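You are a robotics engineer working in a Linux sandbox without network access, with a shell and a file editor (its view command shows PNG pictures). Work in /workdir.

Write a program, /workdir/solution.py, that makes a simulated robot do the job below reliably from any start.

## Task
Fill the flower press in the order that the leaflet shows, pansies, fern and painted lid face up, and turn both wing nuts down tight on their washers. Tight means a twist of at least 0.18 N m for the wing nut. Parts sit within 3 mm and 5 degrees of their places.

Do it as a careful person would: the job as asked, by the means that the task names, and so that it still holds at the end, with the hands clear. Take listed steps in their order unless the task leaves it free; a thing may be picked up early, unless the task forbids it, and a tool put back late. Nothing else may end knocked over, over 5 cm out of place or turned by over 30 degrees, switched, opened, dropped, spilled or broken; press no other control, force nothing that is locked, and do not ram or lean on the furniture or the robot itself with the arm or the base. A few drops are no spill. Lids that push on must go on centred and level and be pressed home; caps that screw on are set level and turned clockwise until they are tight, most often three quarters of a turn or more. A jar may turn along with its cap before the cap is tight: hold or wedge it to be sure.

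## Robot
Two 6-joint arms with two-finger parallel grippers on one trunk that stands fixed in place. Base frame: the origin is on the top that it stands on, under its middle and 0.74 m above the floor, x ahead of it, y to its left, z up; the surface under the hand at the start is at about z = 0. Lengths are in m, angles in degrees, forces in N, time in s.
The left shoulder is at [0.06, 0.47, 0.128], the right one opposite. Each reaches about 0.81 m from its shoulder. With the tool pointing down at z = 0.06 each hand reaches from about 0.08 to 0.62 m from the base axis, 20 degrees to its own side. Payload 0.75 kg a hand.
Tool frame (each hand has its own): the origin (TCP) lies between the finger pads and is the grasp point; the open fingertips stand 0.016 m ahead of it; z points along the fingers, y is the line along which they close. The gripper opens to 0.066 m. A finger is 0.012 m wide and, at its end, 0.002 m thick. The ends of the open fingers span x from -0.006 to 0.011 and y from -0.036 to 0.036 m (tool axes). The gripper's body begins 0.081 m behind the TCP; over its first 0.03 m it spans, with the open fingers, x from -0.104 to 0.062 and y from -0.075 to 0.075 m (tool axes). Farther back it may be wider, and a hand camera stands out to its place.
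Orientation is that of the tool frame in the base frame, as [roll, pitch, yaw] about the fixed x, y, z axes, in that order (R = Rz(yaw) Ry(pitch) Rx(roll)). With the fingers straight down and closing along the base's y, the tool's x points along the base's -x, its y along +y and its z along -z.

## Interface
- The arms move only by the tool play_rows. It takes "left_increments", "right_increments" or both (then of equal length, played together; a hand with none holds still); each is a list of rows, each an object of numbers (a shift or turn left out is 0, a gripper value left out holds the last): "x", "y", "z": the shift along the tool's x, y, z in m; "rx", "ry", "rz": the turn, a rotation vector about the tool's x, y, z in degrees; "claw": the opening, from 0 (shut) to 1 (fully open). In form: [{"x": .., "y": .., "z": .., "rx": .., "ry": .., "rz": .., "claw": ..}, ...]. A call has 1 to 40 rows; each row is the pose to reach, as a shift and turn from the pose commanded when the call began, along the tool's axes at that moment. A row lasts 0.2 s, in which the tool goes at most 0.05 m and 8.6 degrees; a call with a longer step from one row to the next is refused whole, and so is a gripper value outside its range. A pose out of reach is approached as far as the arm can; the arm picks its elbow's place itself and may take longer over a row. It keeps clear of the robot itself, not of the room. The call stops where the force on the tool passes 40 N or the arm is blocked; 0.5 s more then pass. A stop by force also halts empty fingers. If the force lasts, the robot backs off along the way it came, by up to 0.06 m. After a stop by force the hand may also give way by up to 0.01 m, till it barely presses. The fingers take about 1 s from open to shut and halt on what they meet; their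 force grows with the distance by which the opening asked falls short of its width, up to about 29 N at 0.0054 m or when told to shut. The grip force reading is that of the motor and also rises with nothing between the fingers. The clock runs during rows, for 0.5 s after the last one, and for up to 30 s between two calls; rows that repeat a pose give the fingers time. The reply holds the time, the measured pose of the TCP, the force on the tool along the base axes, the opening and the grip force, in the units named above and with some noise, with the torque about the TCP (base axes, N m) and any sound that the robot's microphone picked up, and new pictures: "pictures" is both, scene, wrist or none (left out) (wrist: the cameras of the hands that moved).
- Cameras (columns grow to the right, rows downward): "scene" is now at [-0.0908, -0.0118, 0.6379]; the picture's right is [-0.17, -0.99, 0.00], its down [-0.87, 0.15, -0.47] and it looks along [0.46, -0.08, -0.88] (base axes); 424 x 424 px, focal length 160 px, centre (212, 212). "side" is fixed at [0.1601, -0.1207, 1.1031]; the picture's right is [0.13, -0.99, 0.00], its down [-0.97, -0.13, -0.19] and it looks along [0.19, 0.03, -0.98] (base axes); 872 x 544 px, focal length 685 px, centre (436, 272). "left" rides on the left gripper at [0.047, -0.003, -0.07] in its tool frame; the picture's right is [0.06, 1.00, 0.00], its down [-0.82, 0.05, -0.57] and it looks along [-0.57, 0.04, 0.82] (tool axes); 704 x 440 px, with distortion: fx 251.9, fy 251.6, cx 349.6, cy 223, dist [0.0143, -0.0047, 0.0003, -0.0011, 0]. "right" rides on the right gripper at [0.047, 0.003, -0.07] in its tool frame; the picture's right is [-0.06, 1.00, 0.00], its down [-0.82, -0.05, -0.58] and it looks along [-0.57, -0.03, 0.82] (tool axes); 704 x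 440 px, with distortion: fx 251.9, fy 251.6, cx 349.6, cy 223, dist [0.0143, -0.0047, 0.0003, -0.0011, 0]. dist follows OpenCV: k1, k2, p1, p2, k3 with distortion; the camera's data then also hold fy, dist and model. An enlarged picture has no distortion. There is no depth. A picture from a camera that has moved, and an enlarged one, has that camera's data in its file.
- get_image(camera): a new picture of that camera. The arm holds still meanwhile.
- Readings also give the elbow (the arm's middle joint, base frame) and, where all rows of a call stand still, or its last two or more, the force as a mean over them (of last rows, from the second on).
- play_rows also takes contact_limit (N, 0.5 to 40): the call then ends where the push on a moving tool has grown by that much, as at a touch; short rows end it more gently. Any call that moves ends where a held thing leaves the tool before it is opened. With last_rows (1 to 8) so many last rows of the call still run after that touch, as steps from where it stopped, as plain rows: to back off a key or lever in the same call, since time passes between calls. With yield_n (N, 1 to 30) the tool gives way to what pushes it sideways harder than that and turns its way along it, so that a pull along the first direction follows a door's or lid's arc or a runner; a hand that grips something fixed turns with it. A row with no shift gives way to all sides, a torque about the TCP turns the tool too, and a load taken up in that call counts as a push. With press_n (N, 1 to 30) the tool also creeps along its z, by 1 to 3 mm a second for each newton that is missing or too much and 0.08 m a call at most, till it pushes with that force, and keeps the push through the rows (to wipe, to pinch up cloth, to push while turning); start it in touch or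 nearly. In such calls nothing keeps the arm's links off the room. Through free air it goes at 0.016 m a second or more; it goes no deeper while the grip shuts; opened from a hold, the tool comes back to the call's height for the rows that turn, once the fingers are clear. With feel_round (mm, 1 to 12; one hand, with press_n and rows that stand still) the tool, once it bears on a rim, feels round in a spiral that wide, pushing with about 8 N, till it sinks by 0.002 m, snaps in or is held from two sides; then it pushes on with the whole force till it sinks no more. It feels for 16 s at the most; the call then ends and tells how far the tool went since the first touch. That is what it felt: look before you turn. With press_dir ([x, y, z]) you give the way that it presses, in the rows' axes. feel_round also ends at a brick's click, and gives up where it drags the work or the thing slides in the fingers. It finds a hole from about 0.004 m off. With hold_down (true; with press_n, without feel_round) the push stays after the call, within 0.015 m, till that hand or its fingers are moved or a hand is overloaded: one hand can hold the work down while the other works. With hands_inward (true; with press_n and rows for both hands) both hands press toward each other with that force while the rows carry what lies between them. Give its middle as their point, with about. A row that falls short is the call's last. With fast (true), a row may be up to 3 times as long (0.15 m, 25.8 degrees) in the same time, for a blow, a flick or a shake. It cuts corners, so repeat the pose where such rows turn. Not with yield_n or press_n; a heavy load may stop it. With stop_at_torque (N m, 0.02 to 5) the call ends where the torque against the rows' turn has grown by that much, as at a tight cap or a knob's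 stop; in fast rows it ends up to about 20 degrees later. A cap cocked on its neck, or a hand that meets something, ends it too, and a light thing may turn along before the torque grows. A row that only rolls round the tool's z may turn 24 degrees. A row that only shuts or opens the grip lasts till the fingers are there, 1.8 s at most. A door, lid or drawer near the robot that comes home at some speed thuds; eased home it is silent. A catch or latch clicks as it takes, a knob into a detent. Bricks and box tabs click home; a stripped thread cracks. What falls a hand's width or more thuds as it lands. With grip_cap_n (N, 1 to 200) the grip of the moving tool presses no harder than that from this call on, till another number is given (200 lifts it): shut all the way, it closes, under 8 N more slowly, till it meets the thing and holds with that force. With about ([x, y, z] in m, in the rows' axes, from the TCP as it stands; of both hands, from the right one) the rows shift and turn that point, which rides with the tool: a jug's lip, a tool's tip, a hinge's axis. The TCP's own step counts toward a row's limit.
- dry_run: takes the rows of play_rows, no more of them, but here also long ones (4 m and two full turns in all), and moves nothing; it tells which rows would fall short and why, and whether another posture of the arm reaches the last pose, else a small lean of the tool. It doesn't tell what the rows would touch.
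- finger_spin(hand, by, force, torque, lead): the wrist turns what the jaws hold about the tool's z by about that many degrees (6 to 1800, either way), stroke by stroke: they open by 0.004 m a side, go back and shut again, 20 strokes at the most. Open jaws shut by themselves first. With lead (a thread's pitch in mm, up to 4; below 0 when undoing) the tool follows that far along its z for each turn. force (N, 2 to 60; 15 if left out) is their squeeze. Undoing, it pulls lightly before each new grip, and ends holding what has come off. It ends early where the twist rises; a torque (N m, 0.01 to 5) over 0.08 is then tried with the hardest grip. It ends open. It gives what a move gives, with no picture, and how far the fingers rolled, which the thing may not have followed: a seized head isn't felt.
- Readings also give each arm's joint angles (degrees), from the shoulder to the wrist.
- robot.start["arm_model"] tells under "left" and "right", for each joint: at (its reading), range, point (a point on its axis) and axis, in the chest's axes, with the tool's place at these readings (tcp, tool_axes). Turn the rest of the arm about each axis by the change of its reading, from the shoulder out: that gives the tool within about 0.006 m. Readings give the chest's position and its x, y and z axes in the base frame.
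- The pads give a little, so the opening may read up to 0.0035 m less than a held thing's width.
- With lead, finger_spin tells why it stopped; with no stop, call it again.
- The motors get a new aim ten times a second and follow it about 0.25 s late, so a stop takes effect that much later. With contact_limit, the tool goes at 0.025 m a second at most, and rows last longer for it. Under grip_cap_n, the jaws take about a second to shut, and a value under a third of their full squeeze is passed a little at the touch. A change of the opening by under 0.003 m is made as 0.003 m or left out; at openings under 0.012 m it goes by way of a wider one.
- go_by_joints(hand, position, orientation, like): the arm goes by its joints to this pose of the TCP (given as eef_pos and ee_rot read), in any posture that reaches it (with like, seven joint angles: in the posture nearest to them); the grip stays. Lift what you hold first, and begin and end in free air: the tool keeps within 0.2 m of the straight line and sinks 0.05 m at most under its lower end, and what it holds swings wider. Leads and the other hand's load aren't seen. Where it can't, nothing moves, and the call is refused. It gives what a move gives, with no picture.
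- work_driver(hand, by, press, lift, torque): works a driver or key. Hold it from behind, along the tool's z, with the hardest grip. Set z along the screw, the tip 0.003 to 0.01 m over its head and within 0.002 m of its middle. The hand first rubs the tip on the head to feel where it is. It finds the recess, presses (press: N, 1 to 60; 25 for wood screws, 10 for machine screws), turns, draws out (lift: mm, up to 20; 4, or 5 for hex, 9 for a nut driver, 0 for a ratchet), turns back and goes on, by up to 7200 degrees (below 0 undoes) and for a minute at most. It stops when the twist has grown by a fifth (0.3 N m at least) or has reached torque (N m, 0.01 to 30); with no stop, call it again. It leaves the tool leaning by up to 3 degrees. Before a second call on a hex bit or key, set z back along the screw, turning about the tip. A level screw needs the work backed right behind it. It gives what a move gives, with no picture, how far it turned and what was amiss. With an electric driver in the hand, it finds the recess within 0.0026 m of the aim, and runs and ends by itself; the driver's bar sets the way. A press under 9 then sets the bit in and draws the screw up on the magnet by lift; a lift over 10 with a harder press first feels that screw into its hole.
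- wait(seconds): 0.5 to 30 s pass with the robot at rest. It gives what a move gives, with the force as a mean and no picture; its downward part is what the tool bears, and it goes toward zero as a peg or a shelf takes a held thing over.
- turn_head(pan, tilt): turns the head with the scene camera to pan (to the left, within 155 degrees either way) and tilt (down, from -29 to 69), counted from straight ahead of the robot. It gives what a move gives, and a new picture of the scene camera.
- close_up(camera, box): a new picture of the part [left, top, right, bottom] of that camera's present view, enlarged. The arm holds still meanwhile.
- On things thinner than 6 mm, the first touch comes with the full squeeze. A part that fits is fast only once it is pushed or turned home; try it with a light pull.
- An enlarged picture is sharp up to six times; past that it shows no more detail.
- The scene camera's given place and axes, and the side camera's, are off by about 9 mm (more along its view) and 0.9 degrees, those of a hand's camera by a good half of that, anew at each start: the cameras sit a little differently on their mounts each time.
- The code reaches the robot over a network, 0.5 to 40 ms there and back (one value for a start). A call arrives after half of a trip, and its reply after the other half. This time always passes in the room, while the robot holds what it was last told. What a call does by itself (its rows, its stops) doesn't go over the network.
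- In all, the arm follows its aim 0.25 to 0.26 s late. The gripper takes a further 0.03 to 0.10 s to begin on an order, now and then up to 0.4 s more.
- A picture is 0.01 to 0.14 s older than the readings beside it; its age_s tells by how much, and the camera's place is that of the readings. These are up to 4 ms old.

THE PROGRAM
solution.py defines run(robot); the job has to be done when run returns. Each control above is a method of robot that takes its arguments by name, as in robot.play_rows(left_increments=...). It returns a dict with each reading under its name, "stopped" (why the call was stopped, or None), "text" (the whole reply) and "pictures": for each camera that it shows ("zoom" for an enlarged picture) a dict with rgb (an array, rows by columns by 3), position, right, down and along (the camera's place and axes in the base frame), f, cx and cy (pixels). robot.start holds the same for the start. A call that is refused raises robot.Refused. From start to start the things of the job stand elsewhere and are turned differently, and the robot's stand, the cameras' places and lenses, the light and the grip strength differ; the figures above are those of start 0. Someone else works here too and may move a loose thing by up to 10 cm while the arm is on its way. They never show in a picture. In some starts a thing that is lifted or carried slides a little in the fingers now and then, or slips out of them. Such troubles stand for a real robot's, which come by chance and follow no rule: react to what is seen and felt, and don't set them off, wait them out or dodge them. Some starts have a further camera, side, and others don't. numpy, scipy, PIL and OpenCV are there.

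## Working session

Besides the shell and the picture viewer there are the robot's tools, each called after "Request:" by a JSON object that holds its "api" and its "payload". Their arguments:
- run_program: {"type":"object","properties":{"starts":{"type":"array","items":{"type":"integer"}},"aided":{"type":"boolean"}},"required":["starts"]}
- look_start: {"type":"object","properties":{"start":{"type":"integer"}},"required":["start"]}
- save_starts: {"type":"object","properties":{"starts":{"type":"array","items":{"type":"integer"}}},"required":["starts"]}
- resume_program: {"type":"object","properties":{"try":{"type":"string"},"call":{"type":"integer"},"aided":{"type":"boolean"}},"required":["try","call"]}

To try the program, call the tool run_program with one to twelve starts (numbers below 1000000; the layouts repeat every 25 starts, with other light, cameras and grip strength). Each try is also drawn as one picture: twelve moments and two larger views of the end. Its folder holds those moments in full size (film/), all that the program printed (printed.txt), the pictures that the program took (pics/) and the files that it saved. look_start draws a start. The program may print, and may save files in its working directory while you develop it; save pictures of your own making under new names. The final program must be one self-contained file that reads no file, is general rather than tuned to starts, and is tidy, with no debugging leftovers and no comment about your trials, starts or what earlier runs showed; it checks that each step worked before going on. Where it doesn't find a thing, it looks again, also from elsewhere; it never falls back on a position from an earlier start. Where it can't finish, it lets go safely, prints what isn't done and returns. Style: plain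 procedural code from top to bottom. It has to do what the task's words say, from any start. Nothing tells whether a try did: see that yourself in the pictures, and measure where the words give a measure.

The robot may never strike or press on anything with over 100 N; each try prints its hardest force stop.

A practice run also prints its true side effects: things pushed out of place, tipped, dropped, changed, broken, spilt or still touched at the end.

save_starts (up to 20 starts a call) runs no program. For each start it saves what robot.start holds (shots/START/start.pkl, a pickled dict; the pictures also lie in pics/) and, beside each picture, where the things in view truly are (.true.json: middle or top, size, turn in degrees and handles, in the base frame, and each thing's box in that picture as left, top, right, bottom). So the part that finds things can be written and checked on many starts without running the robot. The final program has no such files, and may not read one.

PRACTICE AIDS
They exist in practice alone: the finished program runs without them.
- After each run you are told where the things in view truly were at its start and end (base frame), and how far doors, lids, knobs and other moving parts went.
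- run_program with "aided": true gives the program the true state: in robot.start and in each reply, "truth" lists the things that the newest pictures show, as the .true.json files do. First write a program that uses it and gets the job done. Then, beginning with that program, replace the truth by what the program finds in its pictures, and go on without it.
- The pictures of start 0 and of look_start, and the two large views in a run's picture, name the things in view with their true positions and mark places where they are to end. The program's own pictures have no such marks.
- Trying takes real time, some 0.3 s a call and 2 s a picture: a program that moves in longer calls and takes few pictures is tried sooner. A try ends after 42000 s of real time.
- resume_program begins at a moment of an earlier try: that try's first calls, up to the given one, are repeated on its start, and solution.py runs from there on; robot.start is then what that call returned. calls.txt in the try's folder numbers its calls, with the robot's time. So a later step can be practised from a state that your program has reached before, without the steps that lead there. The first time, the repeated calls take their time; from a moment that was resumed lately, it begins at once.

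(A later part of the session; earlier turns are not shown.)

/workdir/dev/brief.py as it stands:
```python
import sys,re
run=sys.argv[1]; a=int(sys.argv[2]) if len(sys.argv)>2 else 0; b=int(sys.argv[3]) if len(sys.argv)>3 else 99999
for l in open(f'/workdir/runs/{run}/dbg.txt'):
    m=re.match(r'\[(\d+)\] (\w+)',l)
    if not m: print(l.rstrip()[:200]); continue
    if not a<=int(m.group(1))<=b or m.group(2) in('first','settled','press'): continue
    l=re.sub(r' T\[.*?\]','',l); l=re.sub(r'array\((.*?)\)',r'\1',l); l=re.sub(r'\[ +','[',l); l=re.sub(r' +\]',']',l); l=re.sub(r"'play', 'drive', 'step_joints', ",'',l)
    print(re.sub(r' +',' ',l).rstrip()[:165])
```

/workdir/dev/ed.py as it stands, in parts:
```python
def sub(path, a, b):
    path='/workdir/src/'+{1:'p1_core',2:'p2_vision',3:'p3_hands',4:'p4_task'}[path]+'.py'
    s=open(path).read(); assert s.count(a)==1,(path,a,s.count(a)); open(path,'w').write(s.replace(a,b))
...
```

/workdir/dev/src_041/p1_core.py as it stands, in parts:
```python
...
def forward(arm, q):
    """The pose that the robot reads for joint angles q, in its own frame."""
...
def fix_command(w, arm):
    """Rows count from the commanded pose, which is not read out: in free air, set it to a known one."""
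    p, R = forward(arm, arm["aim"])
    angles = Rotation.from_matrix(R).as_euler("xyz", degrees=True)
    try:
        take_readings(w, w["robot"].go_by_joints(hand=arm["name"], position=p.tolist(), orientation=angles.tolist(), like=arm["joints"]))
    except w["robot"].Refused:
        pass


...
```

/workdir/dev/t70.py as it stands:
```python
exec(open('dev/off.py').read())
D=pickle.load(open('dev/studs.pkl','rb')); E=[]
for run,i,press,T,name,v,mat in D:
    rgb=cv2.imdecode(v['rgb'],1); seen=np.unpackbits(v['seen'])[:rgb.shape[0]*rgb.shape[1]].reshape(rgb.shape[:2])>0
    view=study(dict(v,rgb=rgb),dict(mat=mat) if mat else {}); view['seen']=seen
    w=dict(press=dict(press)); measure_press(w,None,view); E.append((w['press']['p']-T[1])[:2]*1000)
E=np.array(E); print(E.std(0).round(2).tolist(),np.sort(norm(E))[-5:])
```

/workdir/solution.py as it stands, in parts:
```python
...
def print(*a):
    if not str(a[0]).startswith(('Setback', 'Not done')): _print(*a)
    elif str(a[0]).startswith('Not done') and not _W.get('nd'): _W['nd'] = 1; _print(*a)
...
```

```bash
cd /workdir && sed -i 's/measure_press(w,None,view)/measure_press(w,view)/' dev/t70.py && python3 dev/t70.py; python3 dev/brief.py 045_start110 524 552 | cut -c1-200; echo; python3 dev/brief.py 045_start160 706 735 | cut -c1-200; echo;  python3 dev/brief.py 045_start174 44 75 | cut -c1-200
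```

```text
[0.46, 0.47] [1.3 1.4 1.4 1.5 1.5]
[526] closer nut 0.82 [-130.4 324.3 22.9] tilt 0 roll 0 | [-131.2 324.2 23.] y91 t0
[531] SETBACK the hand's camera does not show the nut where it was seen before
[541] located nut [('0.80', [-68.3, 387.4]), ('0.74', [-130.6, -149.6])]
[545] closer nut 0.83 [-67.6 387.3 22.9] tilt 0 roll 0 | [-67.7 386.7 23.] y95 t0
[551] closer nut 0.84 [-68. 387.1 22.9] tilt 0 roll 0 | [-67.7 386.7 23.] y95 t0

[706] MARK next: put on the right wing nut t=1306 cpu=144
[710] located nut [('0.63', [-71.4, 92.9]), ('0.61', [-132.2, -149.2])]
[714] SETBACK the hand's camera does not show the nut where it was seen before
[723] located nut [('0.59', [-132.3, -149.1])]
[727] closer nut 0.81 [-131.8 -145.8 22.9] tilt 0 roll 0 | [-132.9 -145.8 23.] y144 t0
[732] closer nut 0.87 [-132. -145.7 22.9] tilt 0 roll 0 | [-132.9 -145.8 23.] y144 t0

[44] nuts [('0.85', [-116.9, 43.1], 90), ('0.87', [-126.7, -18.9], 90)]
[49] closer nut 0.92 [-117.2 44.7 19.8] tilt 90 roll -4 | [-117.3 44.3 20.] y-67 t90
[54] SETBACK the hand's camera does not show the nut where it was seen before
[64] nuts [('0.78', [-53.8, -25.], 90), ('0.83', [-126.5, -20.6], 90)]
[68] closer nut 0.90 [-126.2 -18.3 19.8] tilt 90 roll 17 | [-126. -18.9 20.] y106 t90
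[73] closer nut 0.84 [-126.3 -18.5 19.8] tilt 91 roll 20 | [-126. -18.9 20.] y106 t90
```

```bash
cd /workdir && cat > dev/final.py <<'E'
"""final.py -> solution.py without development lines; lists unused names"""
import glob,ast,re
src=''.join(open(f).read() for f in sorted(glob.glob('/workdir/src/p*.py')))
src=''.join(l for l in src.splitlines(True) if not l.lstrip().startswith('#D '))
src=src.rstrip('\n')+'\n'
assert '#D' not in src
open('/workdir/solution.py','w').write(src)
tree=ast.parse(src)
loads={n.id for n in ast.walk(tree) if isinstance(n,ast.Name) and isinstance(n.ctx,ast.Load)}
for n in tree.body:
    if isinstance(n,(ast.FunctionDef,ast.ClassDef)) and n.name not in loads and n.name!='run': print('unused def',n.name)
    if isinstance(n,ast.Assign):
        for t in ast.walk(n):
            if isinstance(t,ast.Name) and isinstance(t.ctx,ast.Store) and t.id not in loads: print('unused const',t.id)
    if isinstance(n,(ast.Import,ast.ImportFrom)):
        for a in n.names:
            if (a.asname or a.name) not in loads: print('unused import',a.name)
for f in ast.walk(tree):
    if isinstance(f,ast.FunctionDef):
        used={n.id for n in ast.walk(f) if isinstance(n,ast.Name) and isinstance(n.ctx,ast.Load)}
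        for a in f.args.args:
            if a.arg not in used: print('unused arg',f.name,a.arg)
        for n in ast.walk(f):
            if isinstance(n,ast.Name) and isinstance(n.ctx,ast.Store) and n.id not in used and n.id!='_': print('unused local',f.name,n.id)
keys=set(re.findall(r'\["([a-z ]+)"\]',src))
print(len(src.splitlines()),'lines; longest',max(map(len,src.splitlines())),'; over 140:',sum(len(l)>140 for l in src.splitlines()))
print('blank runs',len(re.findall(r'\n\n\n\n',src)))
E
python3 dev/final.py; python3 -m pyflakes solution.py 2>&1 | head; python3 -c "import black" 2>&1 | tail -1; rm -rf dev/src_046; cp -r src dev/src_046
```

```text
unused local park R
1804 lines; longest 153 ; over 140: 12
blank runs 1
python3.13: No module named pyflakes
ModuleNotFoundError: No module named 'black'
```

```bash
cd /workdir && python3 - <<'E'
import sys; sys.path.insert(0,'dev')
from ed import *
sub(1,'''    p, R = forward(arm, arm["aim"])
    spot = arm''','''    p, _ = forward(arm, arm["aim"])
    spot = arm''')
E
tail -c 200 src/p1_core.py | cat -A | tail -3; python3 - <<'E'
p='/workdir/src/p1_core.py'; s=open(p).read().rstrip('\n')+'\n'; open(p,'w').write(s)
E
python3 dev/final.py; awk 'length>140{print FILENAME": "FNR": "length}' solution.py; python3 -c "import solution"; rm -rf dev/src_046; cp -r src dev/src_046; cp solution.py dev/final_046.py
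```

```text
    w["head"].update(p=placed(fit.x)["p"], R=placed(fit.x)["R"])$
$
$
1802 lines; longest 153 ; over 140: 12
blank runs 0
solution.py: 639: 144
solution.py: 648: 143
solution.py: 683: 141
solution.py: 684: 142
solution.py: 978: 142
solution.py: 985: 142
solution.py: 1056: 147
solution.py: 1143: 144
solution.py: 1166: 142
solution.py: 1185: 153
solution.py: 1308: 153
solution.py: 1515: 153
```

Request:
{"api": "run_program", "payload": {"starts": [5000,5001,5002,5003,5004,5005,5006,5007,5008,5009,5010,5011], "aided": false}}

```text
start 5000: the program ran to its end; ended at 1917 s after 1108 calls; force stops 0; side effects: none; picture: runs/046_start5000/film.png
truly, at the start (base frame, m): flower press base middle [0.438, -0.142, 0.05], turned 125.0 degrees; corrugated card middle [0.398, 0.015, 0.023], turned -180.0 degrees; pansy blotter middle [0.398, -0.381, 0.023], turned -180.0 degrees; felt pad middle [0.398, -0.297, 0.023], turned -180.0 degrees; corrugated card middle [0.398, 0.183, 0.023], turned -180.0 degrees; fern blotter middle [0.398, 0.099, 0.023], turned -180.0 degrees; felt pad middle [0.397, 0.267, 0.023], turned -180.0 degrees; corrugated card middle [0.399, -0.549, 0.023], turned -180.0 degrees; painted press lid middle [0.398, -0.465, 0.027], turned -180.0 degrees; thick washer middle [0.308, -0.046, 0.023], turned 90.0 degrees; thick washer middle [0.308, -0.236, 0.023], turned 90.0 degrees; wing nut middle [0.257, -0.189, 0.02], turned -97.0 degrees; wing nut middle [0.251, -0.259, 0.02], turned 125.0 degrees; flower press project board middle [0.378, -0.141, 0.011], turned -90.0 degrees; red cloth weight middle [0.663, 0.238, 0.05], turned 90.0 degrees; folded baby t-shirt middle [0.696, 0.238, 0.03], turned 91.0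 degrees
truly, at the end (base frame, m): flower press base middle [0.232, 0.003, 0.05], turned 90.0 degrees; corrugated card middle [0.233, 0.003, 0.032], turned 90.0 degrees; pansy blotter middle [0.233, 0.003, 0.036], turned -90.0 degrees; felt pad middle [0.233, 0.002, 0.04], turned -89.0 degrees; corrugated card middle [0.233, 0.004, 0.044], turned 91.0 degrees; fern blotter middle [0.233, 0.003, 0.048], turned -89.0 degrees; felt pad middle [0.233, 0.004, 0.051], turned -89.0 degrees; corrugated card middle [0.233, 0.004, 0.055], turned -90.0 degrees; painted press lid middle [0.233, 0.002, 0.063], turned -89.0 degrees; thick washer middle [0.298, -0.02, 0.015], turned -22.0 degrees; thick washer middle [0.231, 0.083, 0.071], turned -134.0 degrees; wing nut middle [0.251, 0.209, 0.023], turned 149.0 degrees; wing nut middle [0.25, -0.257, 0.02], turned 125.0 degrees; dress form middle [0.65, 0.62, 0.424], turned to -0.0 degrees (shut 0.0, open 360.0)
truly, parts that move: dress form turns from 0 (shut) to 360 (open) degrees: -0 at the start, -0 to -0 on the way, -0 at the end
Setback: the right arm was stopped: stopped in row 5 (right hand): the held thing left the tool; the commanded pose is now the measured one.
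Setback: the right arm was stopped: stopped in row 10 (right hand): the held thing left the tool; the commanded pose is now the measured one.
Setback: the fingers shut to 9 mm, not on the washer.
Setback: the right arm was stopped: stopped in row 7 (right hand): the held thing left the tool; the commanded pose is now the measured one.
Setback: the washer is not seen in its place on the press.
Setback: the fingers shut to 9 mm, not on the washer.
Setback: the fingers shut to 9 mm, not on the washer.
Setback: the fingers shut to 2 mm, not on the washer.
Setback: the fingers shut to 2 mm, not on the washer.
Setback: the fingers shut to 7 mm, not on the washer.
Setback: the fingers shut to 6 mm, not on the washer.
Setback: the fingers shut to 5 mm, not on the washer.
Setback: the fingers shut to 13 mm, not on the washer.
Setback: the fingers shut to 11 mm, not on the washer.
Setback: the fingers shut to 7 mm, not on the washer.
Setback: the fingers shut to 10 mm, not on the washer.
Setback: the fingers shut to 6 mm, not on the washer.
Setback: the fingers shut to 6 mm, not on the washer.
Setback: the fingers shut to 10 mm, not on the washer.
Setback: the fingers shut to 9 mm, not on the washer.
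Setback: the fingers shut to 7 mm, not on the washer.
Setback: the fingers shut to 9 mm, not on the washer.
Setback: the fingers shut to 10 mm, not on the washer.
Setback: the fingers shut to 2 mm, not on the washer.
Setback: the fingers shut to 9 mm, not on the washer.
Setback: the fingers shut to 0 mm, not on the washer.
Setback: the fingers shut to 8 mm, not on the washer.
Not done: put on the right washer.
Not done: put on the left wing nut.
Not done: tighten the left wing nut.
Not done: put on the right wing nut.
Not done: tighten the right wing nut.
Not done: make sure that the left wing nut has stayed tight.

start 5001: the program ran to its end; ended at 1689 s after 921 calls; force stops 0; side effects: none; picture: runs/046_start5001/film.png
truly, at the start (base frame, m): flower press base middle [0.471, -0.064, 0.05], turned -35.0 degrees; corrugated card middle [0.395, 0.066, 0.023], turned -180.0 degrees; pansy blotter middle [0.395, -0.33, 0.023], turned -180.0 degrees; felt pad middle [0.395, -0.246, 0.023], turned -180.0 degrees; corrugated card middle [0.395, 0.234, 0.023], turned -180.0 degrees; fern blotter middle [0.395, 0.15, 0.023], turned -180.0 degrees; felt pad middle [0.395, 0.318, 0.023], turned -180.0 degrees; corrugated card middle [0.395, -0.498, 0.023], turned -180.0 degrees; painted press lid middle [0.395, -0.414, 0.027], turned -180.0 degrees; thick washer middle [0.305, 0.005, 0.023], turned 90.0 degrees; thick washer middle [0.305, -0.185, 0.023], turned 90.0 degrees; wing nut middle [0.235, -0.296, 0.02], turned -39.0 degrees; wing nut middle [0.246, -0.011, 0.02], turned 86.0 degrees; flower press project board middle [0.375, -0.09, 0.011], turned -90.0 degrees; red cloth weight middle [0.663, 0.238, 0.05], turned 90.0 degrees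; flower press leaflet middle [0.725, -0.103, 0.133], turned -93.0 degrees
truly, at the end (base frame, m): flower press base middle [0.23, -0.004, 0.05], turned -92.0 degrees; corrugated card middle [0.23, -0.004, 0.032], turned 88.0 degrees; pansy blotter middle [0.23, -0.003, 0.036], turned -92.0 degrees; felt pad middle [0.231, -0.003, 0.04], turned -93.0 degrees; corrugated card middle [0.23, -0.004, 0.044], turned -92.0 degrees; fern blotter middle [0.23, -0.004, 0.048], turned -92.0 degrees; felt pad middle [0.23, -0.004, 0.052], turned 87.0 degrees; corrugated card middle [0.23, -0.003, 0.056], turned -92.0 degrees; painted press lid middle [0.23, -0.004, 0.064], turned -93.0 degrees; thick washer middle [0.234, 0.076, 0.071], turned -3.0 degrees; thick washer middle [0.228, -0.084, 0.071], turned 178.0 degrees; wing nut middle [0.227, -0.084, 0.083], turned 136.0 degrees; wing nut middle [0.234, 0.076, 0.083], turned -54.0 degrees; dress form middle [0.65, 0.62, 0.424], turned to -0.0 degrees (shut 0.0, open 360.0)
truly, parts that move: dress form turns from 0 (shut) to 360 (open) degrees: -0 at the start, -0 to -0 on the way, -0 at the end
Setback: the hand's camera does not show the nut where it was seen before.

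start 5002: the program ran to its end; ended at 1550 s after 841 calls; force stops 0; side effects: none; picture: runs/046_start5002/film.png
truly, at the start (base frame, m): flower press base middle [0.449, -0.039, 0.05], turned -166.0 degrees; corrugated card middle [0.377, 0.061, 0.023], turned 180.0 degrees; pansy blotter middle [0.377, -0.335, 0.023], turned 180.0 degrees; felt pad middle [0.377, -0.251, 0.023], turned 180.0 degrees; corrugated card middle [0.377, 0.229, 0.023], turned 180.0 degrees; fern blotter middle [0.377, 0.145, 0.023], turned 180.0 degrees; felt pad middle [0.377, 0.313, 0.023], turned 180.0 degrees; corrugated card middle [0.376, -0.503, 0.023], turned 180.0 degrees; painted press lid middle [0.376, -0.419, 0.027], turned 180.0 degrees; thick washer middle [0.287, 0.0, 0.023], turned 90.0 degrees; thick washer middle [0.287, -0.19, 0.023], turned 90.0 degrees; wing nut middle [0.265, -0.087, 0.02], turned -151.0 degrees; wing nut middle [0.224, -0.244, 0.02], turned 71.0 degrees; flower press project board middle [0.357, -0.095, 0.011], turned -90.0 degrees; red cloth weight middle [0.663, 0.238, 0.05], turned 90.0 degrees; flower press leaflet middle [0.69, -0.091, 0.133], turned -95.0 degrees
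truly, at the end (base frame, m): flower press base middle [0.208, 0.009, 0.05], turned -93.0 degrees; corrugated card middle [0.208, 0.01, 0.032], turned 87.0 degrees; pansy blotter middle [0.208, 0.008, 0.036], turned -93.0 degrees; felt pad middle [0.208, 0.008, 0.04], turned -93.0 degrees; corrugated card middle [0.208, 0.009, 0.044], turned 87.0 degrees; fern blotter middle [0.208, 0.008, 0.048], turned -93.0 degrees; felt pad middle [0.208, 0.01, 0.052], turned 87.0 degrees; corrugated card middle [0.209, 0.008, 0.056], turned -93.0 degrees; painted press lid middle [0.208, 0.008, 0.064], turned -93.0 degrees; thick washer middle [0.212, 0.088, 0.071], turned -3.0 degrees; thick washer middle [0.205, -0.071, 0.071], turned 170.0 degrees; wing nut middle [0.213, 0.089, 0.083], turned -33.0 degrees; wing nut middle [0.204, -0.071, 0.083], turned -46.0 degrees; dress form middle [0.65, 0.62, 0.424], turned to -0.0 degrees (shut 0.0, open 360.0)
truly, parts that move: dress form turns from 0 (shut) to 360 (open) degrees: -0 at the start, -0 to -0 on the way, -0 at the end

start 5003: the program ran to its end; ended at 1533 s after 832 calls; force stops 0; side effects: none; picture: runs/046_start5003/film.png
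truly, at the start (base frame, m): flower press base middle [0.456, -0.029, 0.05], turned 15.0 degrees; corrugated card middle [0.397, 0.066, 0.023], turned -180.0 degrees; pansy blotter middle [0.398, -0.33, 0.023], turned -180.0 degrees; felt pad middle [0.398, -0.246, 0.023], turned -180.0 degrees; corrugated card middle [0.397, 0.234, 0.023], turned -180.0 degrees; fern blotter middle [0.397, 0.15, 0.023], turned -180.0 degrees; felt pad middle [0.397, 0.318, 0.023], turned -180.0 degrees; corrugated card middle [0.398, -0.498, 0.023], turned -180.0 degrees; painted press lid middle [0.398, -0.414, 0.027], turned -180.0 degrees; thick washer middle [0.307, 0.004, 0.023], turned 90.0 degrees; thick washer middle [0.308, -0.186, 0.023], turned 90.0 degrees; wing nut middle [0.253, 0.196, 0.02], turned 13.0 degrees; wing nut middle [0.215, 0.007, 0.02], turned -131.0 degrees; flower press project board middle [0.377, -0.09, 0.011], turned -90.0 degrees; flower press leaflet middle [0.727, -0.108, 0.133], turned -90.0 degrees; red cloth weight middle [0.663, 0.238, 0.05], turned 90.0 degrees
truly, at the end (base frame, m): flower press base middle [0.232, 0.015, 0.05], turned 88.0 degrees; corrugated card middle [0.232, 0.014, 0.032], turned 88.0 degrees; pansy blotter middle [0.231, 0.015, 0.036], turned -92.0 degrees; felt pad middle [0.232, 0.016, 0.04], turned 88.0 degrees; corrugated card middle [0.232, 0.015, 0.044], turned -92.0 degrees; fern blotter middle [0.232, 0.014, 0.048], turned -92.0 degrees; felt pad middle [0.232, 0.015, 0.052], turned 88.0 degrees; corrugated card middle [0.232, 0.015, 0.056], turned -92.0 degrees; painted press lid middle [0.231, 0.015, 0.064], turned -92.0 degrees; thick washer middle [0.235, 0.095, 0.071], turned -3.0 degrees;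 thick washer middle [0.229, -0.065, 0.071], turned 178.0 degrees; wing nut middle [0.235, 0.095, 0.083], turned 119.0 degrees; wing nut middle [0.229, -0.065, 0.083], turned -20.0 degrees; dress form middle [0.65, 0.62, 0.424], turned to -0.0 degrees (shut 0.0, open 360.0)
truly, parts that move: dress form turns from 0 (shut) to 360 (open) degrees: -0 at the start, -0 to -0 on the way, -0 at the end

start 5004: the program ran to its end; ended at 1540 s after 853 calls; force stops 0; side effects: none; picture: runs/046_start5004/film.png
truly, at the start (base frame, m): flower press base middle [0.435, -0.114, 0.05], turned -56.0 degrees; corrugated card middle [0.373, 0.04, 0.023], turned -179.0 degrees; pansy blotter middle [0.378, -0.356, 0.023], turned -179.0 degrees; felt pad middle [0.377, -0.272, 0.023], turned -179.0 degrees; corrugated card middle [0.371, 0.208, 0.023], turned -179.0 degrees; fern blotter middle [0.372, 0.124, 0.023], turned -179.0 degrees; felt pad middle [0.37, 0.292, 0.023], turned -179.0 degrees; corrugated card middle [0.381, -0.524, 0.023], turned -179.0 degrees; painted press lid middle [0.38, -0.44, 0.027], turned -179.0 degrees; thick washer middle [0.284, -0.022, 0.023], turned 91.0 degrees; thick washer middle [0.287, -0.212, 0.023], turned 91.0 degrees; wing nut middle [0.195, -0.116, 0.02], turned 2.0 degrees; wing nut middle [0.206, 0.017, 0.02], turned 20.0 degrees; flower press project board middle [0.355, -0.116, 0.011], turned -89.0 degrees; flower press leaflet middle [0.675, -0.099, 0.133], turned -92.0 degrees; red cloth weight middle [0.663, 0.238, 0.05], turned 90.0 degrees
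truly, at the end (base frame, m): flower press base middle [0.211, -0.016, 0.05], turned -91.0 degrees; corrugated card middle [0.211, -0.015, 0.032], turned 89.0 degrees; pansy blotter middle [0.211, -0.015, 0.036], turned -90.0 degrees; felt pad middle [0.211, -0.015, 0.04], turned -90.0 degrees; corrugated card middle [0.211, -0.015, 0.044], turned 89.0 degrees; fern blotter middle [0.211, -0.015, 0.048], turned -90.0 degrees; felt pad middle [0.211, -0.016, 0.052], turned 90.0 degrees; corrugated card middle [0.211, -0.016, 0.056], turned -90.0 degrees; painted press lid middle [0.211, -0.017, 0.064], turned -90.0 degrees; thick washer middle [0.212, 0.065, 0.071], turned 0.0 degrees; thick washer middle [0.21, -0.096, 0.071], turned -180.0 degrees; wing nut middle [0.21, -0.096, 0.083], turned -18.0 degrees; wing nut middle [0.212, 0.064, 0.083], turned -60.0 degrees; dress form middle [0.65, 0.62, 0.424], turned to -0.0 degrees (shut 0.0, open 360.0)
truly, parts that move: dress form turns from 0 (shut) to 360 (open) degrees: -0 at the start, -0 to -0 on the way, -0 at the end

start 5005: the program ran to its end; ended at 1722 s after 941 calls; force stops 0; side effects: none; picture: runs/046_start5005/film.png
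truly, at the start (base frame, m): flower press base middle [0.469, -0.065, 0.05], turned -28.0 degrees; corrugated card middle [0.389, 0.061, 0.023], turned 179.0 degrees; pansy blotter middle [0.383, -0.335, 0.023], turned 179.0 degrees; felt pad middle [0.384, -0.251, 0.023], turned 179.0 degrees; corrugated card middle [0.391, 0.229, 0.023], turned 179.0 degrees; fern blotter middle [0.39, 0.145, 0.023], turned 179.0 degrees; felt pad middle [0.392, 0.313, 0.023], turned 179.0 degrees; corrugated card middle [0.38, -0.503, 0.023], turned 179.0 degrees; painted press lid middle [0.382, -0.419, 0.027], turned 179.0 degrees; thick washer middle [0.298, 0.001, 0.023], turned 89.0 degrees; thick washer middle [0.295, -0.189, 0.023], turned 89.0 degrees; wing nut middle [0.216, -0.03, 0.02], turned 40.0 degrees; wing nut middle [0.199, -0.18, 0.02], turned -83.0 degrees; flower press project board middle [0.366, -0.095, 0.011], turned -91.0 degrees; red cloth weight middle [0.663, 0.238, 0.05], turned 90.0 degrees; flower press leaflet middle [0.696, -0.084, 0.133], turned -87.0 degrees
truly, at the end (base frame, m): flower press base middle [0.222, 0.008, 0.05], turned -92.0 degrees; corrugated card middle [0.222, 0.008, 0.032], turned 89.0 degrees; pansy blotter middle [0.222, 0.007, 0.036], turned -91.0 degrees; felt pad middle [0.222, 0.008, 0.04], turned -91.0 degrees; corrugated card middle [0.223, 0.008, 0.044], turned 89.0 degrees; fern blotter middle [0.224, 0.008, 0.048], turned -92.0 degrees; felt pad middle [0.222, 0.008, 0.052], turned 88.0 degrees; corrugated card middle [0.222, 0.008, 0.056], turned -91.0 degrees; painted press lid middle [0.222, 0.008, 0.064], turned -91.0 degrees; thick washer middle [0.224, 0.088, 0.071], turned -69.0 degrees; thick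 washer middle [0.22, -0.072, 0.071], turned 177.0 degrees; wing nut middle [0.225, 0.088, 0.083], turned -54.0 degrees; wing nut middle [0.22, -0.072, 0.083], turned 102.0 degrees; dress form middle [0.65, 0.62, 0.424], turned to -0.0 degrees (shut 0.0, open 360.0)
truly, parts that move: dress form turns from 0 (shut) to 360 (open) degrees: -0 at the start, -0 to -0 on the way, -0 at the end
Setback: the left arm was stopped: stopped in row 4 (left hand): the held thing left the tool; the commanded pose is now the measured one.
Setback: the washer is not seen sitting right between the fingers.

start 5006: the program ran to its end; ended at 1579 s after 868 calls; force stops 0; side effects: none; picture: runs/046_start5006/film.png
truly, at the start (base frame, m): flower press base middle [0.467, -0.102, 0.05], turned 118.0 degrees; corrugated card middle [0.374, 0.042, 0.023], turned -179.0 degrees; pansy blotter middle [0.377, -0.354, 0.023], turned -179.0 degrees; felt pad middle [0.377, -0.27, 0.023], turned -179.0 degrees; corrugated card middle [0.372, 0.21, 0.023], turned -179.0 degrees; fern blotter middle [0.373, 0.126, 0.023], turned -179.0 degrees; felt pad middle [0.371, 0.294, 0.023], turned -179.0 degrees; corrugated card middle [0.379, -0.522, 0.023], turned -179.0 degrees; painted press lid middle [0.378, -0.438, 0.027], turned -179.0 degrees; thick washer middle [0.284, -0.02, 0.023], turned 91.0 degrees; thick washer middle [0.286, -0.21, 0.023], turned 91.0 degrees; wing nut middle [0.215, -0.039, 0.02], turned 12.0 degrees; wing nut middle [0.189, -0.221, 0.02], turned 170.0 degrees; flower press project board middle [0.355, -0.115, 0.011], turned -89.0 degrees; flower press leaflet middle [0.713, -0.096, 0.133], turned -82.0 degrees; red cloth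 weight middle [0.663, 0.238, 0.05], turned 90.0 degrees
truly, at the end (base frame, m): flower press base middle [0.21, 0.019, 0.05], turned 88.0 degrees; corrugated card middle [0.21, 0.02, 0.032], turned 88.0 degrees; pansy blotter middle [0.21, 0.02, 0.036], turned -92.0 degrees; felt pad middle [0.21, 0.019, 0.04], turned -92.0 degrees; corrugated card middle [0.21, 0.018, 0.044], turned -92.0 degrees; fern blotter middle [0.211, 0.018, 0.048], turned -92.0 degrees; felt pad middle [0.21, 0.019, 0.052], turned 88.0 degrees; corrugated card middle [0.21, 0.018, 0.056], turned -92.0 degrees; painted press lid middle [0.21, 0.018, 0.064], turned -92.0 degrees; thick washer middle [0.214, 0.098, 0.071], turned 8.0 degrees; thick washer middle [0.207, -0.062, 0.071], turned 178.0 degrees; wing nut middle [0.213, 0.098, 0.083], turned -58.0 degrees; wing nut middle [0.207, -0.061, 0.083], turned -12.0 degrees; dress form middle [0.65, 0.62, 0.424], turned to -0.0 degrees (shut 0.0, open 360.0)
truly, parts that move: dress form turns from 0 (shut) to 360 (open) degrees: -0 at the start, -0 to -0 on the way, -0 at the end

start 5007: the program ran to its end; ended at 1547 s after 862 calls; force stops 0; side effects: none; picture: runs/046_start5007/film.png
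truly, at the start (base frame, m): flower press base middle [0.439, -0.106, 0.05], turned 139.0 degrees; corrugated card middle [0.397, 0.015, 0.023], turned 180.0 degrees; pansy blotter middle [0.396, -0.381, 0.023], turned 180.0 degrees; felt pad middle [0.396, -0.297, 0.023], turned 180.0 degrees; corrugated card middle [0.397, 0.183, 0.023], turned 180.0 degrees; fern blotter middle [0.397, 0.099, 0.023], turned 180.0 degrees; felt pad middle [0.398, 0.267, 0.023], turned 180.0 degrees; corrugated card middle [0.396, -0.549, 0.023], turned 180.0 degrees; painted press lid middle [0.396, -0.465, 0.027], turned 180.0 degrees; thick washer middle [0.307, -0.045, 0.023], turned 90.0 degrees; thick washer middle [0.306, -0.235, 0.023], turned 90.0 degrees; wing nut middle [0.218, -0.146, 0.02], turned -76.0 degrees; wing nut middle [0.244, 0.002, 0.02], turned 86.0 degrees; flower press project board middle [0.377, -0.141, 0.011], turned -90.0 degrees; red cloth weight middle [0.663, 0.238, 0.05], turned 90.0 degrees; flower press leaflet middle [0.692, -0.095, 0.133], turned -92.0 degrees
truly, at the end (base frame, m): flower press base middle [0.229, -0.014, 0.05], turned 88.0 degrees; corrugated card middle [0.229, -0.014, 0.032], turned 88.0 degrees; pansy blotter middle [0.229, -0.015, 0.036], turned -92.0 degrees; felt pad middle [0.229, -0.014, 0.04], turned 88.0 degrees; corrugated card middle [0.229, -0.015, 0.044], turned 88.0 degrees; fern blotter middle [0.229, -0.014, 0.048], turned -92.0 degrees; felt pad middle [0.229, -0.015, 0.052], turned 88.0 degrees; corrugated card middle [0.229, -0.014, 0.056], turned -92.0 degrees; painted press lid middle [0.229, -0.015, 0.064], turned -92.0 degrees; thick washer middle [0.231, 0.065, 0.071], turned 1.0 degrees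; thick washer middle [0.227, -0.094, 0.071], turned 179.0 degrees; wing nut middle [0.227, -0.094, 0.083], turned 132.0 degrees; wing nut middle [0.232, 0.065, 0.083], turned -62.0 degrees; dress form middle [0.65, 0.62, 0.424], turned to -0.0 degrees (shut 0.0, open 360.0)
truly, parts that move: dress form turns from 0 (shut) to 360 (open) degrees: -0 at the start, -0 to -0 on the way, -0 at the end

start 5008: the program ran to its end; ended at 1639 s after 905 calls; force stops 0; side effects: none; picture: runs/046_start5008/film.png
truly, at the start (base frame, m): flower press base middle [0.469, -0.052, 0.05], turned -172.0 degrees; corrugated card middle [0.38, 0.141, 0.023], turned -180.0 degrees; pansy blotter middle [0.384, -0.255, 0.023], turned -180.0 degrees; felt pad middle [0.383, -0.171, 0.023], turned -180.0 degrees; corrugated card middle [0.379, 0.309, 0.023], turned -180.0 degrees; fern blotter middle [0.38, 0.225, 0.023], turned -180.0 degrees; felt pad middle [0.378, 0.393, 0.023], turned -180.0 degrees; corrugated card middle [0.385, -0.423, 0.023], turned -180.0 degrees; painted press lid middle [0.385, -0.339, 0.027], turned -180.0 degrees; thick washer middle [0.291, 0.079, 0.023], turned 90.0 degrees; thick washer middle [0.293, -0.111, 0.023], turned 90.0 degrees; wing nut middle [0.256, -0.034, 0.02], turned 167.0 degrees; wing nut middle [0.222, -0.259, 0.02], turned -5.0 degrees; flower press project board middle [0.362, -0.016, 0.011], turned -90.0 degrees; red cloth weight middle [0.663, 0.338, 0.05], turned 90.0 degrees
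truly, at the end (base frame, m): flower press base middle [0.216, 0.012, 0.05], turned 89.0 degrees; corrugated card middle [0.216, 0.012, 0.032], turned -91.0 degrees; pansy blotter middle [0.216, 0.012, 0.036], turned -91.0 degrees; felt pad middle [0.215, 0.012, 0.04], turned 89.0 degrees; corrugated card middle [0.216, 0.013, 0.044], turned -91.0 degrees; fern blotter middle [0.216, 0.012, 0.048], turned -91.0 degrees; felt pad middle [0.214, 0.013, 0.052], turned 89.0 degrees; corrugated card middle [0.215, 0.011, 0.056], turned -91.0 degrees; painted press lid middle [0.215, 0.012, 0.064], turned -91.0 degrees; thick washer middle [0.217, 0.091, 0.071], turned -2.0 degrees; thick washer middle [0.214, -0.068, 0.071], turned 179.0 degrees; wing nut middle [0.217, 0.092, 0.083], turned 141.0 degrees; wing nut middle [0.214, -0.068, 0.083], turned -50.0 degrees
Setback: the nut is not seen sitting right between the fingers.
Setback: the left arm was stopped: stopped in row 6 (left hand): the held thing left the tool; the commanded pose is now the measured one.
Setback: the hand's camera does not show the nut where it was seen before.

start 5009: the program ran to its end; ended at 1575 s after 843 calls; force stops 1, the hardest at 40 N; side effects: none; picture: runs/046_start5009/film.png
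truly, at the start (base frame, m): flower press base middle [0.378, -0.039, 0.05], turned -161.0 degrees; corrugated card middle [0.39, 0.117, 0.023], turned -179.0 degrees; pansy blotter middle [0.395, -0.279, 0.023], turned -179.0 degrees; felt pad middle [0.394, -0.195, 0.023], turned -179.0 degrees; corrugated card middle [0.388, 0.285, 0.023], turned -179.0 degrees; fern blotter middle [0.389, 0.201, 0.023], turned -179.0 degrees; felt pad middle [0.387, 0.369, 0.023], turned -179.0 degrees; corrugated card middle [0.398, -0.447, 0.023], turned -179.0 degrees; painted press lid middle [0.396, -0.363, 0.027], turned -179.0 degrees; thick washer middle [0.301, 0.055, 0.023], turned 91.0 degrees; thick washer middle [0.304, -0.135, 0.023], turned 91.0 degrees; wing nut middle [0.224, -0.111, 0.02], turned 38.0 degrees; wing nut middle [0.259, -0.371, 0.02], turned -57.0 degrees; flower press project board middle [0.372, -0.039, 0.011], turned -89.0 degrees; flower press leaflet middle [0.716, 0.0, 0.133], turned -97.0 degrees
truly, at the end (base frame, m): flower press base middle [0.231, -0.007, 0.05], turned -92.0 degrees; corrugated card middle [0.231, -0.008, 0.032], turned -92.0 degrees; pansy blotter middle [0.231, -0.007, 0.036], turned -92.0 degrees; felt pad middle [0.231, -0.008, 0.04], turned 88.0 degrees; corrugated card middle [0.231, -0.008, 0.044], turned 88.0 degrees; fern blotter middle [0.231, -0.007, 0.048], turned -92.0 degrees; felt pad middle [0.231, -0.007, 0.052], turned 88.0 degrees; corrugated card middle [0.231, -0.008, 0.056], turned -92.0 degrees; painted press lid middle [0.23, -0.007, 0.064], turned -92.0 degrees; thick washer middle [0.232, 0.073, 0.071], turned -2.0 degrees; thick washer middle [0.228, -0.087, 0.071], turned 179.0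 degrees; wing nut middle [0.233, 0.073, 0.083], turned -71.0 degrees; wing nut middle [0.228, -0.087, 0.083], turned -46.0 degrees
Setback: the right arm was stopped: stopped in row 7 (right hand): the force on the tool passed its limit at 40 N (the readings are from after the stop); the commanded pose is now the measured one.

start 5010: the program ran to its end; ended at 1707 s after 955 calls; force stops 0; side effects: none; picture: runs/046_start5010/film.png
truly, at the start (base frame, m): flower press base middle [0.451, -0.06, 0.05], turned -18.0 degrees; corrugated card middle [0.386, 0.045, 0.023], turned -180.0 degrees; pansy blotter middle [0.39, -0.351, 0.023], turned -180.0 degrees; felt pad middle [0.389, -0.267, 0.023], turned -180.0 degrees; corrugated card middle [0.385, 0.213, 0.023], turned -180.0 degrees; fern blotter middle [0.386, 0.129, 0.023], turned -180.0 degrees; felt pad middle [0.385, 0.297, 0.023], turned -180.0 degrees; corrugated card middle [0.391, -0.519, 0.023], turned -180.0 degrees; painted press lid middle [0.39, -0.435, 0.027], turned -180.0 degrees; thick washer middle [0.297, -0.017, 0.023], turned 90.0 degrees; thick washer middle [0.298, -0.207, 0.023], turned 90.0 degrees; wing nut middle [0.236, -0.198, 0.02], turned 26.0 degrees; wing nut middle [0.249, 0.017, 0.02], turned -61.0 degrees; flower press project board middle [0.368, -0.111, 0.011], turned -90.0 degrees; red cloth weight middle [0.663, 0.238, 0.05], turned 90.0 degrees; flower press leaflet middle [0.72, -0.108, 0.133], turned -83.0 degrees
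truly, at the end (base frame, m): flower press base middle [0.222, -0.027, 0.05], turned -92.0 degrees; corrugated card middle [0.222, -0.027, 0.032], turned 88.0 degrees; pansy blotter middle [0.222, -0.028, 0.036], turned -92.0 degrees; felt pad middle [0.222, -0.027, 0.04], turned -92.0 degrees; corrugated card middle [0.222, -0.026, 0.044], turned 88.0 degrees; fern blotter middle [0.222, -0.027, 0.048], turned -92.0 degrees; felt pad middle [0.222, -0.027, 0.052], turned 88.0 degrees; corrugated card middle [0.222, -0.027, 0.056], turned -92.0 degrees; painted press lid middle [0.222, -0.027, 0.064], turned -92.0 degrees; thick washer middle [0.225, 0.053, 0.071], turned -3.0 degrees; thick washer middle [0.219, -0.106, 0.071], turned -175.0 degrees; wing nut middle [0.219, -0.107, 0.083], turned 117.0 degrees; wing nut middle [0.225, 0.053, 0.083], turned -58.0 degrees; dress form middle [0.65, 0.62, 0.424], turned to -0.0 degrees (shut 0.0, open 360.0)
truly, parts that move: dress form turns from 0 (shut) to 360 (open) degrees: -0 at the start, -0 to -0 on the way, -0 at the end
Setback: the left arm was stopped: stopped in row 7 (left hand): the held thing left the tool; the commanded pose is now the measured one.
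Setback: the fern is not seen in its place on the press.

start 5011: the program ran to its end; ended at 1775 s after 997 calls; force stops 0; side effects: none; picture: runs/046_start5011/film.png
truly, at the start (base frame, m): flower press base middle [0.479, -0.112, 0.05], turned 170.0 degrees; corrugated card middle [0.392, 0.02, 0.023], turned -179.0 degrees; pansy blotter middle [0.398, -0.376, 0.023], turned -179.0 degrees; felt pad middle [0.397, -0.292, 0.023], turned -179.0 degrees; corrugated card middle [0.39, 0.188, 0.023], turned -179.0 degrees; fern blotter middle [0.391, 0.104, 0.023], turned -179.0 degrees; felt pad middle [0.389, 0.272, 0.023], turned -179.0 degrees; corrugated card middle [0.401, -0.544, 0.023], turned -179.0 degrees; painted press lid middle [0.399, -0.46, 0.027], turned -179.0 degrees; thick washer middle [0.303, -0.042, 0.023], turned 91.0 degrees; thick washer middle [0.306, -0.232, 0.023], turned 91.0 degrees; wing nut middle [0.225, -0.173, 0.02], turned 123.0 degrees; wing nut middle [0.219, -0.024, 0.02], turned 102.0 degrees; flower press project board middle [0.375, -0.136, 0.011], turned -89.0 degrees
truly, at the end (base frame, m): flower press base middle [0.224, -0.006, 0.05], turned 89.0 degrees; corrugated card middle [0.224, -0.006, 0.032], turned 88.0 degrees; pansy blotter middle [0.224, -0.006, 0.036], turned -91.0 degrees; felt pad middle [0.225, -0.005, 0.04], turned -92.0 degrees; corrugated card middle [0.224, -0.006, 0.044], turned 88.0 degrees; fern blotter middle [0.224, -0.005, 0.048], turned -92.0 degrees; felt pad middle [0.224, -0.005, 0.052], turned 88.0 degrees; corrugated card middle [0.224, -0.007, 0.056], turned -91.0 degrees; painted press lid middle [0.224, -0.007, 0.064], turned -91.0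 degrees; thick washer middle [0.226, 0.074, 0.071], turned 179.0 degrees; thick washer middle [0.222, -0.085, 0.071], turned 178.0 degrees; wing nut middle [0.222, -0.086, 0.083], turned 99.0 degrees; wing nut middle [0.226, 0.074, 0.083], turned -57.0 degrees; dress form middle [0.65, 0.62, 0.424], turned to -0.0 degrees (shut 0.0, open 360.0)
truly, parts that move: dress form turns from 0 (shut) to 360 (open) degrees: -0 at the start, -0 to -0 on the way, -0 at the end
Setback: the washer sits askew between the fingers.
```

View /workdir/runs/046_start5000/film.png

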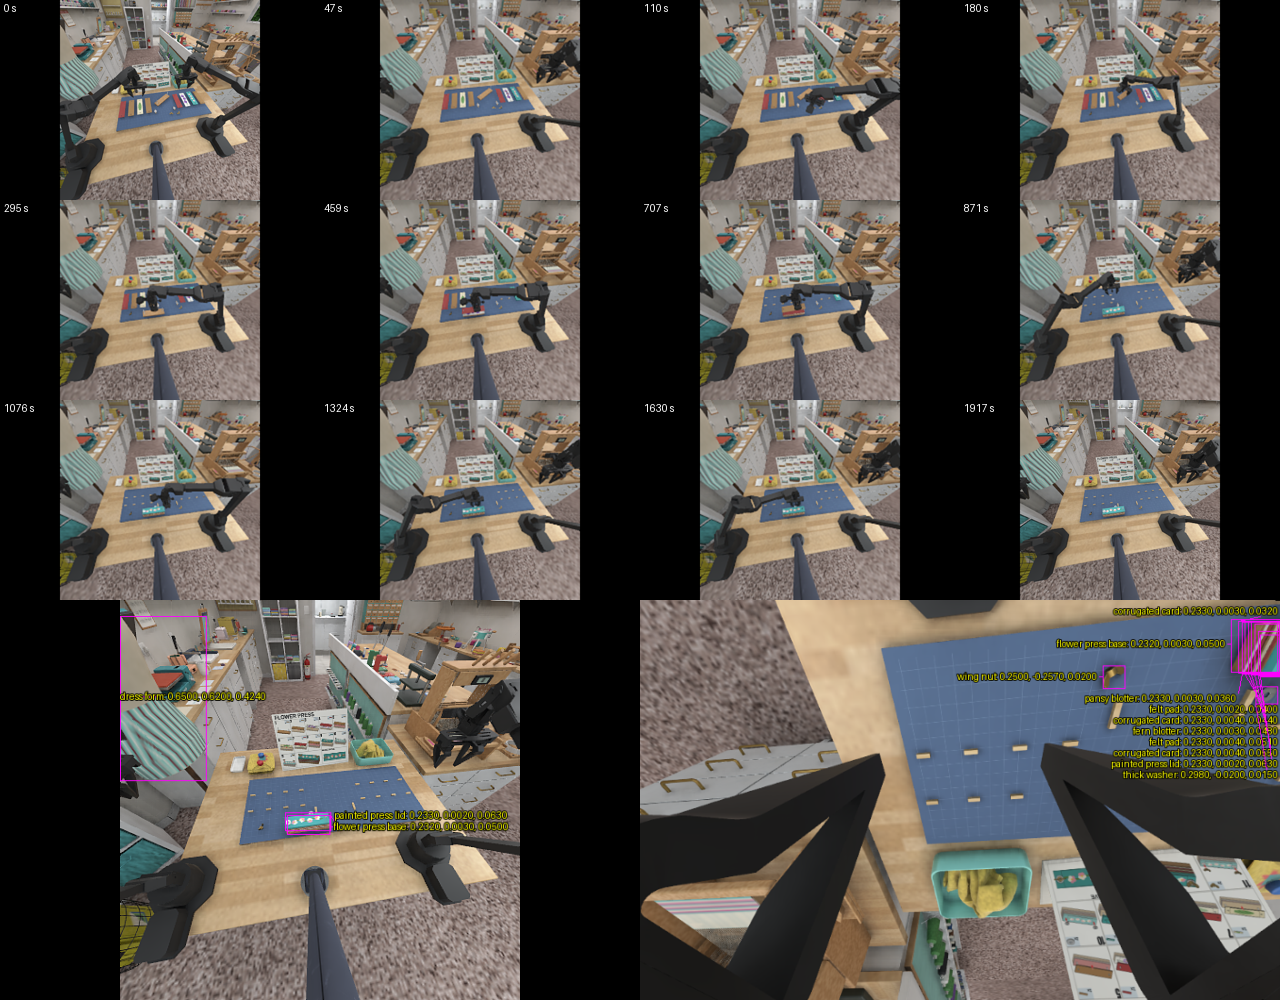

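```bash
cd /workdir; ls runs/046_start5000; head -5 runs/046_start5000/calls.txt | cut -c1-400; sed -n '560,640p' runs/046_start5000/calls.txt | cut -c1-160; ls runs/046_start5000/pics | wc -l
```

```text
calls.txt
film
film.png
pics
printed.txt
solution.py
1 3.4 s play_rows
2 4.1 s go_by_joints
3 6.3 s play_rows
4 7.0 s go_by_joints
5 8.1 s turn_head
560 987.7 s play_rows
561 988.4 s go_by_joints
562 988.4 s close_up
563 988.5 s close_up
564 997.5 s play_rows
565 998.5 s wait
566 998.5 s get_image
567 1002.0 s play_rows
568 1002.7 s go_by_joints
569 1005.8 s play_rows
570 1006.8 s wait
571 1006.8 s get_image
572 1008.9 s play_rows
573 1009.6 s go_by_joints
574 1015.5 s play_rows
575 1016.5 s wait
576 1016.5 s get_image
577 1020.5 s play_rows
578 1021.2 s go_by_joints
579 1026.4 s play_rows
580 1027.4 s wait
581 1027.4 s get_image
582 1031.4 s play_rows
583 1032.1 s go_by_joints
584 1034.0 s play_rows
585 1039.1 s play_rows
586 1040.1 s wait
587 1040.2 s get_image
588 1042.4 s play_rows
589 1043.5 s play_rows
590 1046.4 s play_rows
591 1047.4 s wait
592 1047.4 s get_image
593 1049.5 s play_rows
594 1051.5 s play_rows
595 1053.4 s play_rows
596 1054.5 s play_rows
597 1057.2 s play_rows
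598 1058.3 s play_rows
599 1059.1 s go_by_joints
600 1060.2 s play_rows
601 1061.1 s play_rows
602 1061.8 s go_by_joints
603 1062.9 s play_rows
604 1066.5 s play_rows
605 1067.2 s go_by_joints
606 1067.2 s close_up
607 1067.2 s close_up
608 1075.8 s play_rows
609 1076.8 s wait
610 1076.8 s get_image
611 1078.2 s play_rows
612 1078.9 s go_by_joints
613 1080.7 s play_rows
614 1081.4 s go_by_joints
615 1082.7 s play_rows
616 1086.6 s play_rows
617 1087.3 s go_by_joints
618 1087.3 s close_up
619 1087.4 s close_up
620 1093.0 s play_rows
621 1098.6 s play_rows
622 1099.6 s wait
623 1099.6 s get_image
624 1101.7 s play_rows
625 1102.9 s play_rows
626 1106.0 s play_rows
627 1107.0 s wait
628 1107.0 s get_image
629 1109.1 s play_rows
630 1111.1 s play_rows
631 1112.2 s play_rows
632 1113.3 s play_rows
633 1114.0 s go_by_joints
634 1115.1 s play_rows
635 1117.1 s play_rows
636 1117.9 s go_by_joints
637 1121.8 s play_rows
638 1122.5 s go_by_joints
639 1122.5 s close_up
640 1122.6 s close_up
442
```

```bash
cd /workdir && ls runs/046_start5000/pics | tail -130 | tr '\n' ' '; grep -c get_image runs/046_start5000/calls.txt; grep -cE "get_image|close_up|turn_head" runs/046_start5000/calls.txt; cat dev/mont.py
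```

```text
641_right.json 641_right.png 646_right.json 646_right.png 660_zoom.json 660_zoom.png 661_zoom.json 661_zoom.png 665_right.json 665_right.png 673_zoom.json 673_zoom.png 674_zoom.json 674_zoom.png 678_left.json 678_left.png 683_left.json 683_left.png 694_zoom.json 694_zoom.png 695_zoom.json 695_zoom.png 700_left.json 700_left.png 705_left.json 705_left.png 717_zoom.json 717_zoom.png 718_zoom.json 718_zoom.png 722_left.json 722_left.png 727_left.json 727_left.png 739_zoom.json 739_zoom.png 740_zoom.json 740_zoom.png 744_left.json 744_left.png 749_left.json 749_left.png 760_zoom.json 760_zoom.png 761_zoom.json 761_zoom.png 765_left.json 765_left.png 770_left.json 770_left.png 782_zoom.json 782_zoom.png 783_zoom.json 783_zoom.png 787_left.json 787_left.png 792_left.json 792_left.png 804_zoom.json 804_zoom.png 805_zoom.json 805_zoom.png 809_left.json 809_left.png 815_left.json 815_left.png 827_zoom.json 827_zoom.png 828_zoom.json 828_zoom.png 832_left.json 832_left.png 837_left.json 837_left.png 848_zoom.json 848_zoom.png 849_zoom.json 849_zoom.png 853_left.json 853_left.png 859_left.json 859_left.png 870_zoom.json 870_zoom.png 871_zoom.json 871_zoom.png 875_left.json 875_left.png 880_left.json 880_left.png 895_zoom.json 895_zoom.png 896_zoom.json 896_zoom.png 900_left.json 900_left.png 906_left.json 906_left.png 917_zoom.json 917_zoom.png 918_zoom.json 918_zoom.png 922_left.json 922_left.png 927_left.json 927_left.png 939_zoom.json 939_zoom.png 940_zoom.json 940_zoom.png 944_left.json 944_left.png 950_left.json 950_left.png 963_zoom.json 963_zoom.png 964_zoom.json 964_zoom.png 968_left.json 968_left.png 973_left.json 973_left.png 986_zoom.json 986_zoom.png 987_zoom.json 987_zoom.png 991_left.json 991_left.png 996_left.json 996_left.png 137
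217
import sys,cv2,numpy as np
def mont(ims,out,cols=2,w=704):
    ims=[cv2.resize(i,(w,int(i.shape[0]*w/i.shape[1])),interpolation=cv2.INTER_AREA if w<i.shape[1] else cv2.INTER_CUBIC) for i in ims]
    h=max(i.shape[0] for i in ims)
    rows=(len(ims)+cols-1)//cols
    M=np.zeros((rows*h,cols*w,3),np.uint8)
    for k,i in enumerate(ims): M[k//cols*h:k//cols*h+i.shape[0],k%cols*w:k%cols*w+w]=i
    cv2.imwrite(out,M)
if __name__=='__main__':
    out,cols,w=sys.argv[1],int(sys.argv[2]),int(sys.argv[3])
    ims=[]
    for f in sys.argv[4:]:
        i=cv2.imread(f); cv2.putText(i,f.split('/')[-1][:-4],(4,16),0,0.55,(0,255,255),1); ims.append(i)
    mont(ims,out,cols,w)
```

```bash
cd /workdir && P=runs/046_start5000/pics; ls $P | grep png | sort -n | awk -F_ '$1>505 && $1<645' | tr '\n' ' '; python3 dev/mont.py pics/a1.png 3 530 $(for n in $(ls $P | grep -E "(left|right).png" | sort -n | awk -F_ '$1>530 && $1<730' | sed -n '1,2p;7,8p;9,20p' | head -15); do echo $P/$n; done)
```

```text
508_zoom.png 509_zoom.png 513_right.png 518_right.png 525_right.png 537_zoom.png 538_zoom.png 543_left.png 549_left.png 568_zoom.png 569_zoom.png 574_left.png 579_left.png 590_left.png 593_left.png 596_left.png 600_left.png 605_left.png 611_left.png 615_zoom.png 616_zoom.png 619_left.png 624_right.png 629_left.png 635_right.png 641_right.png 
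```

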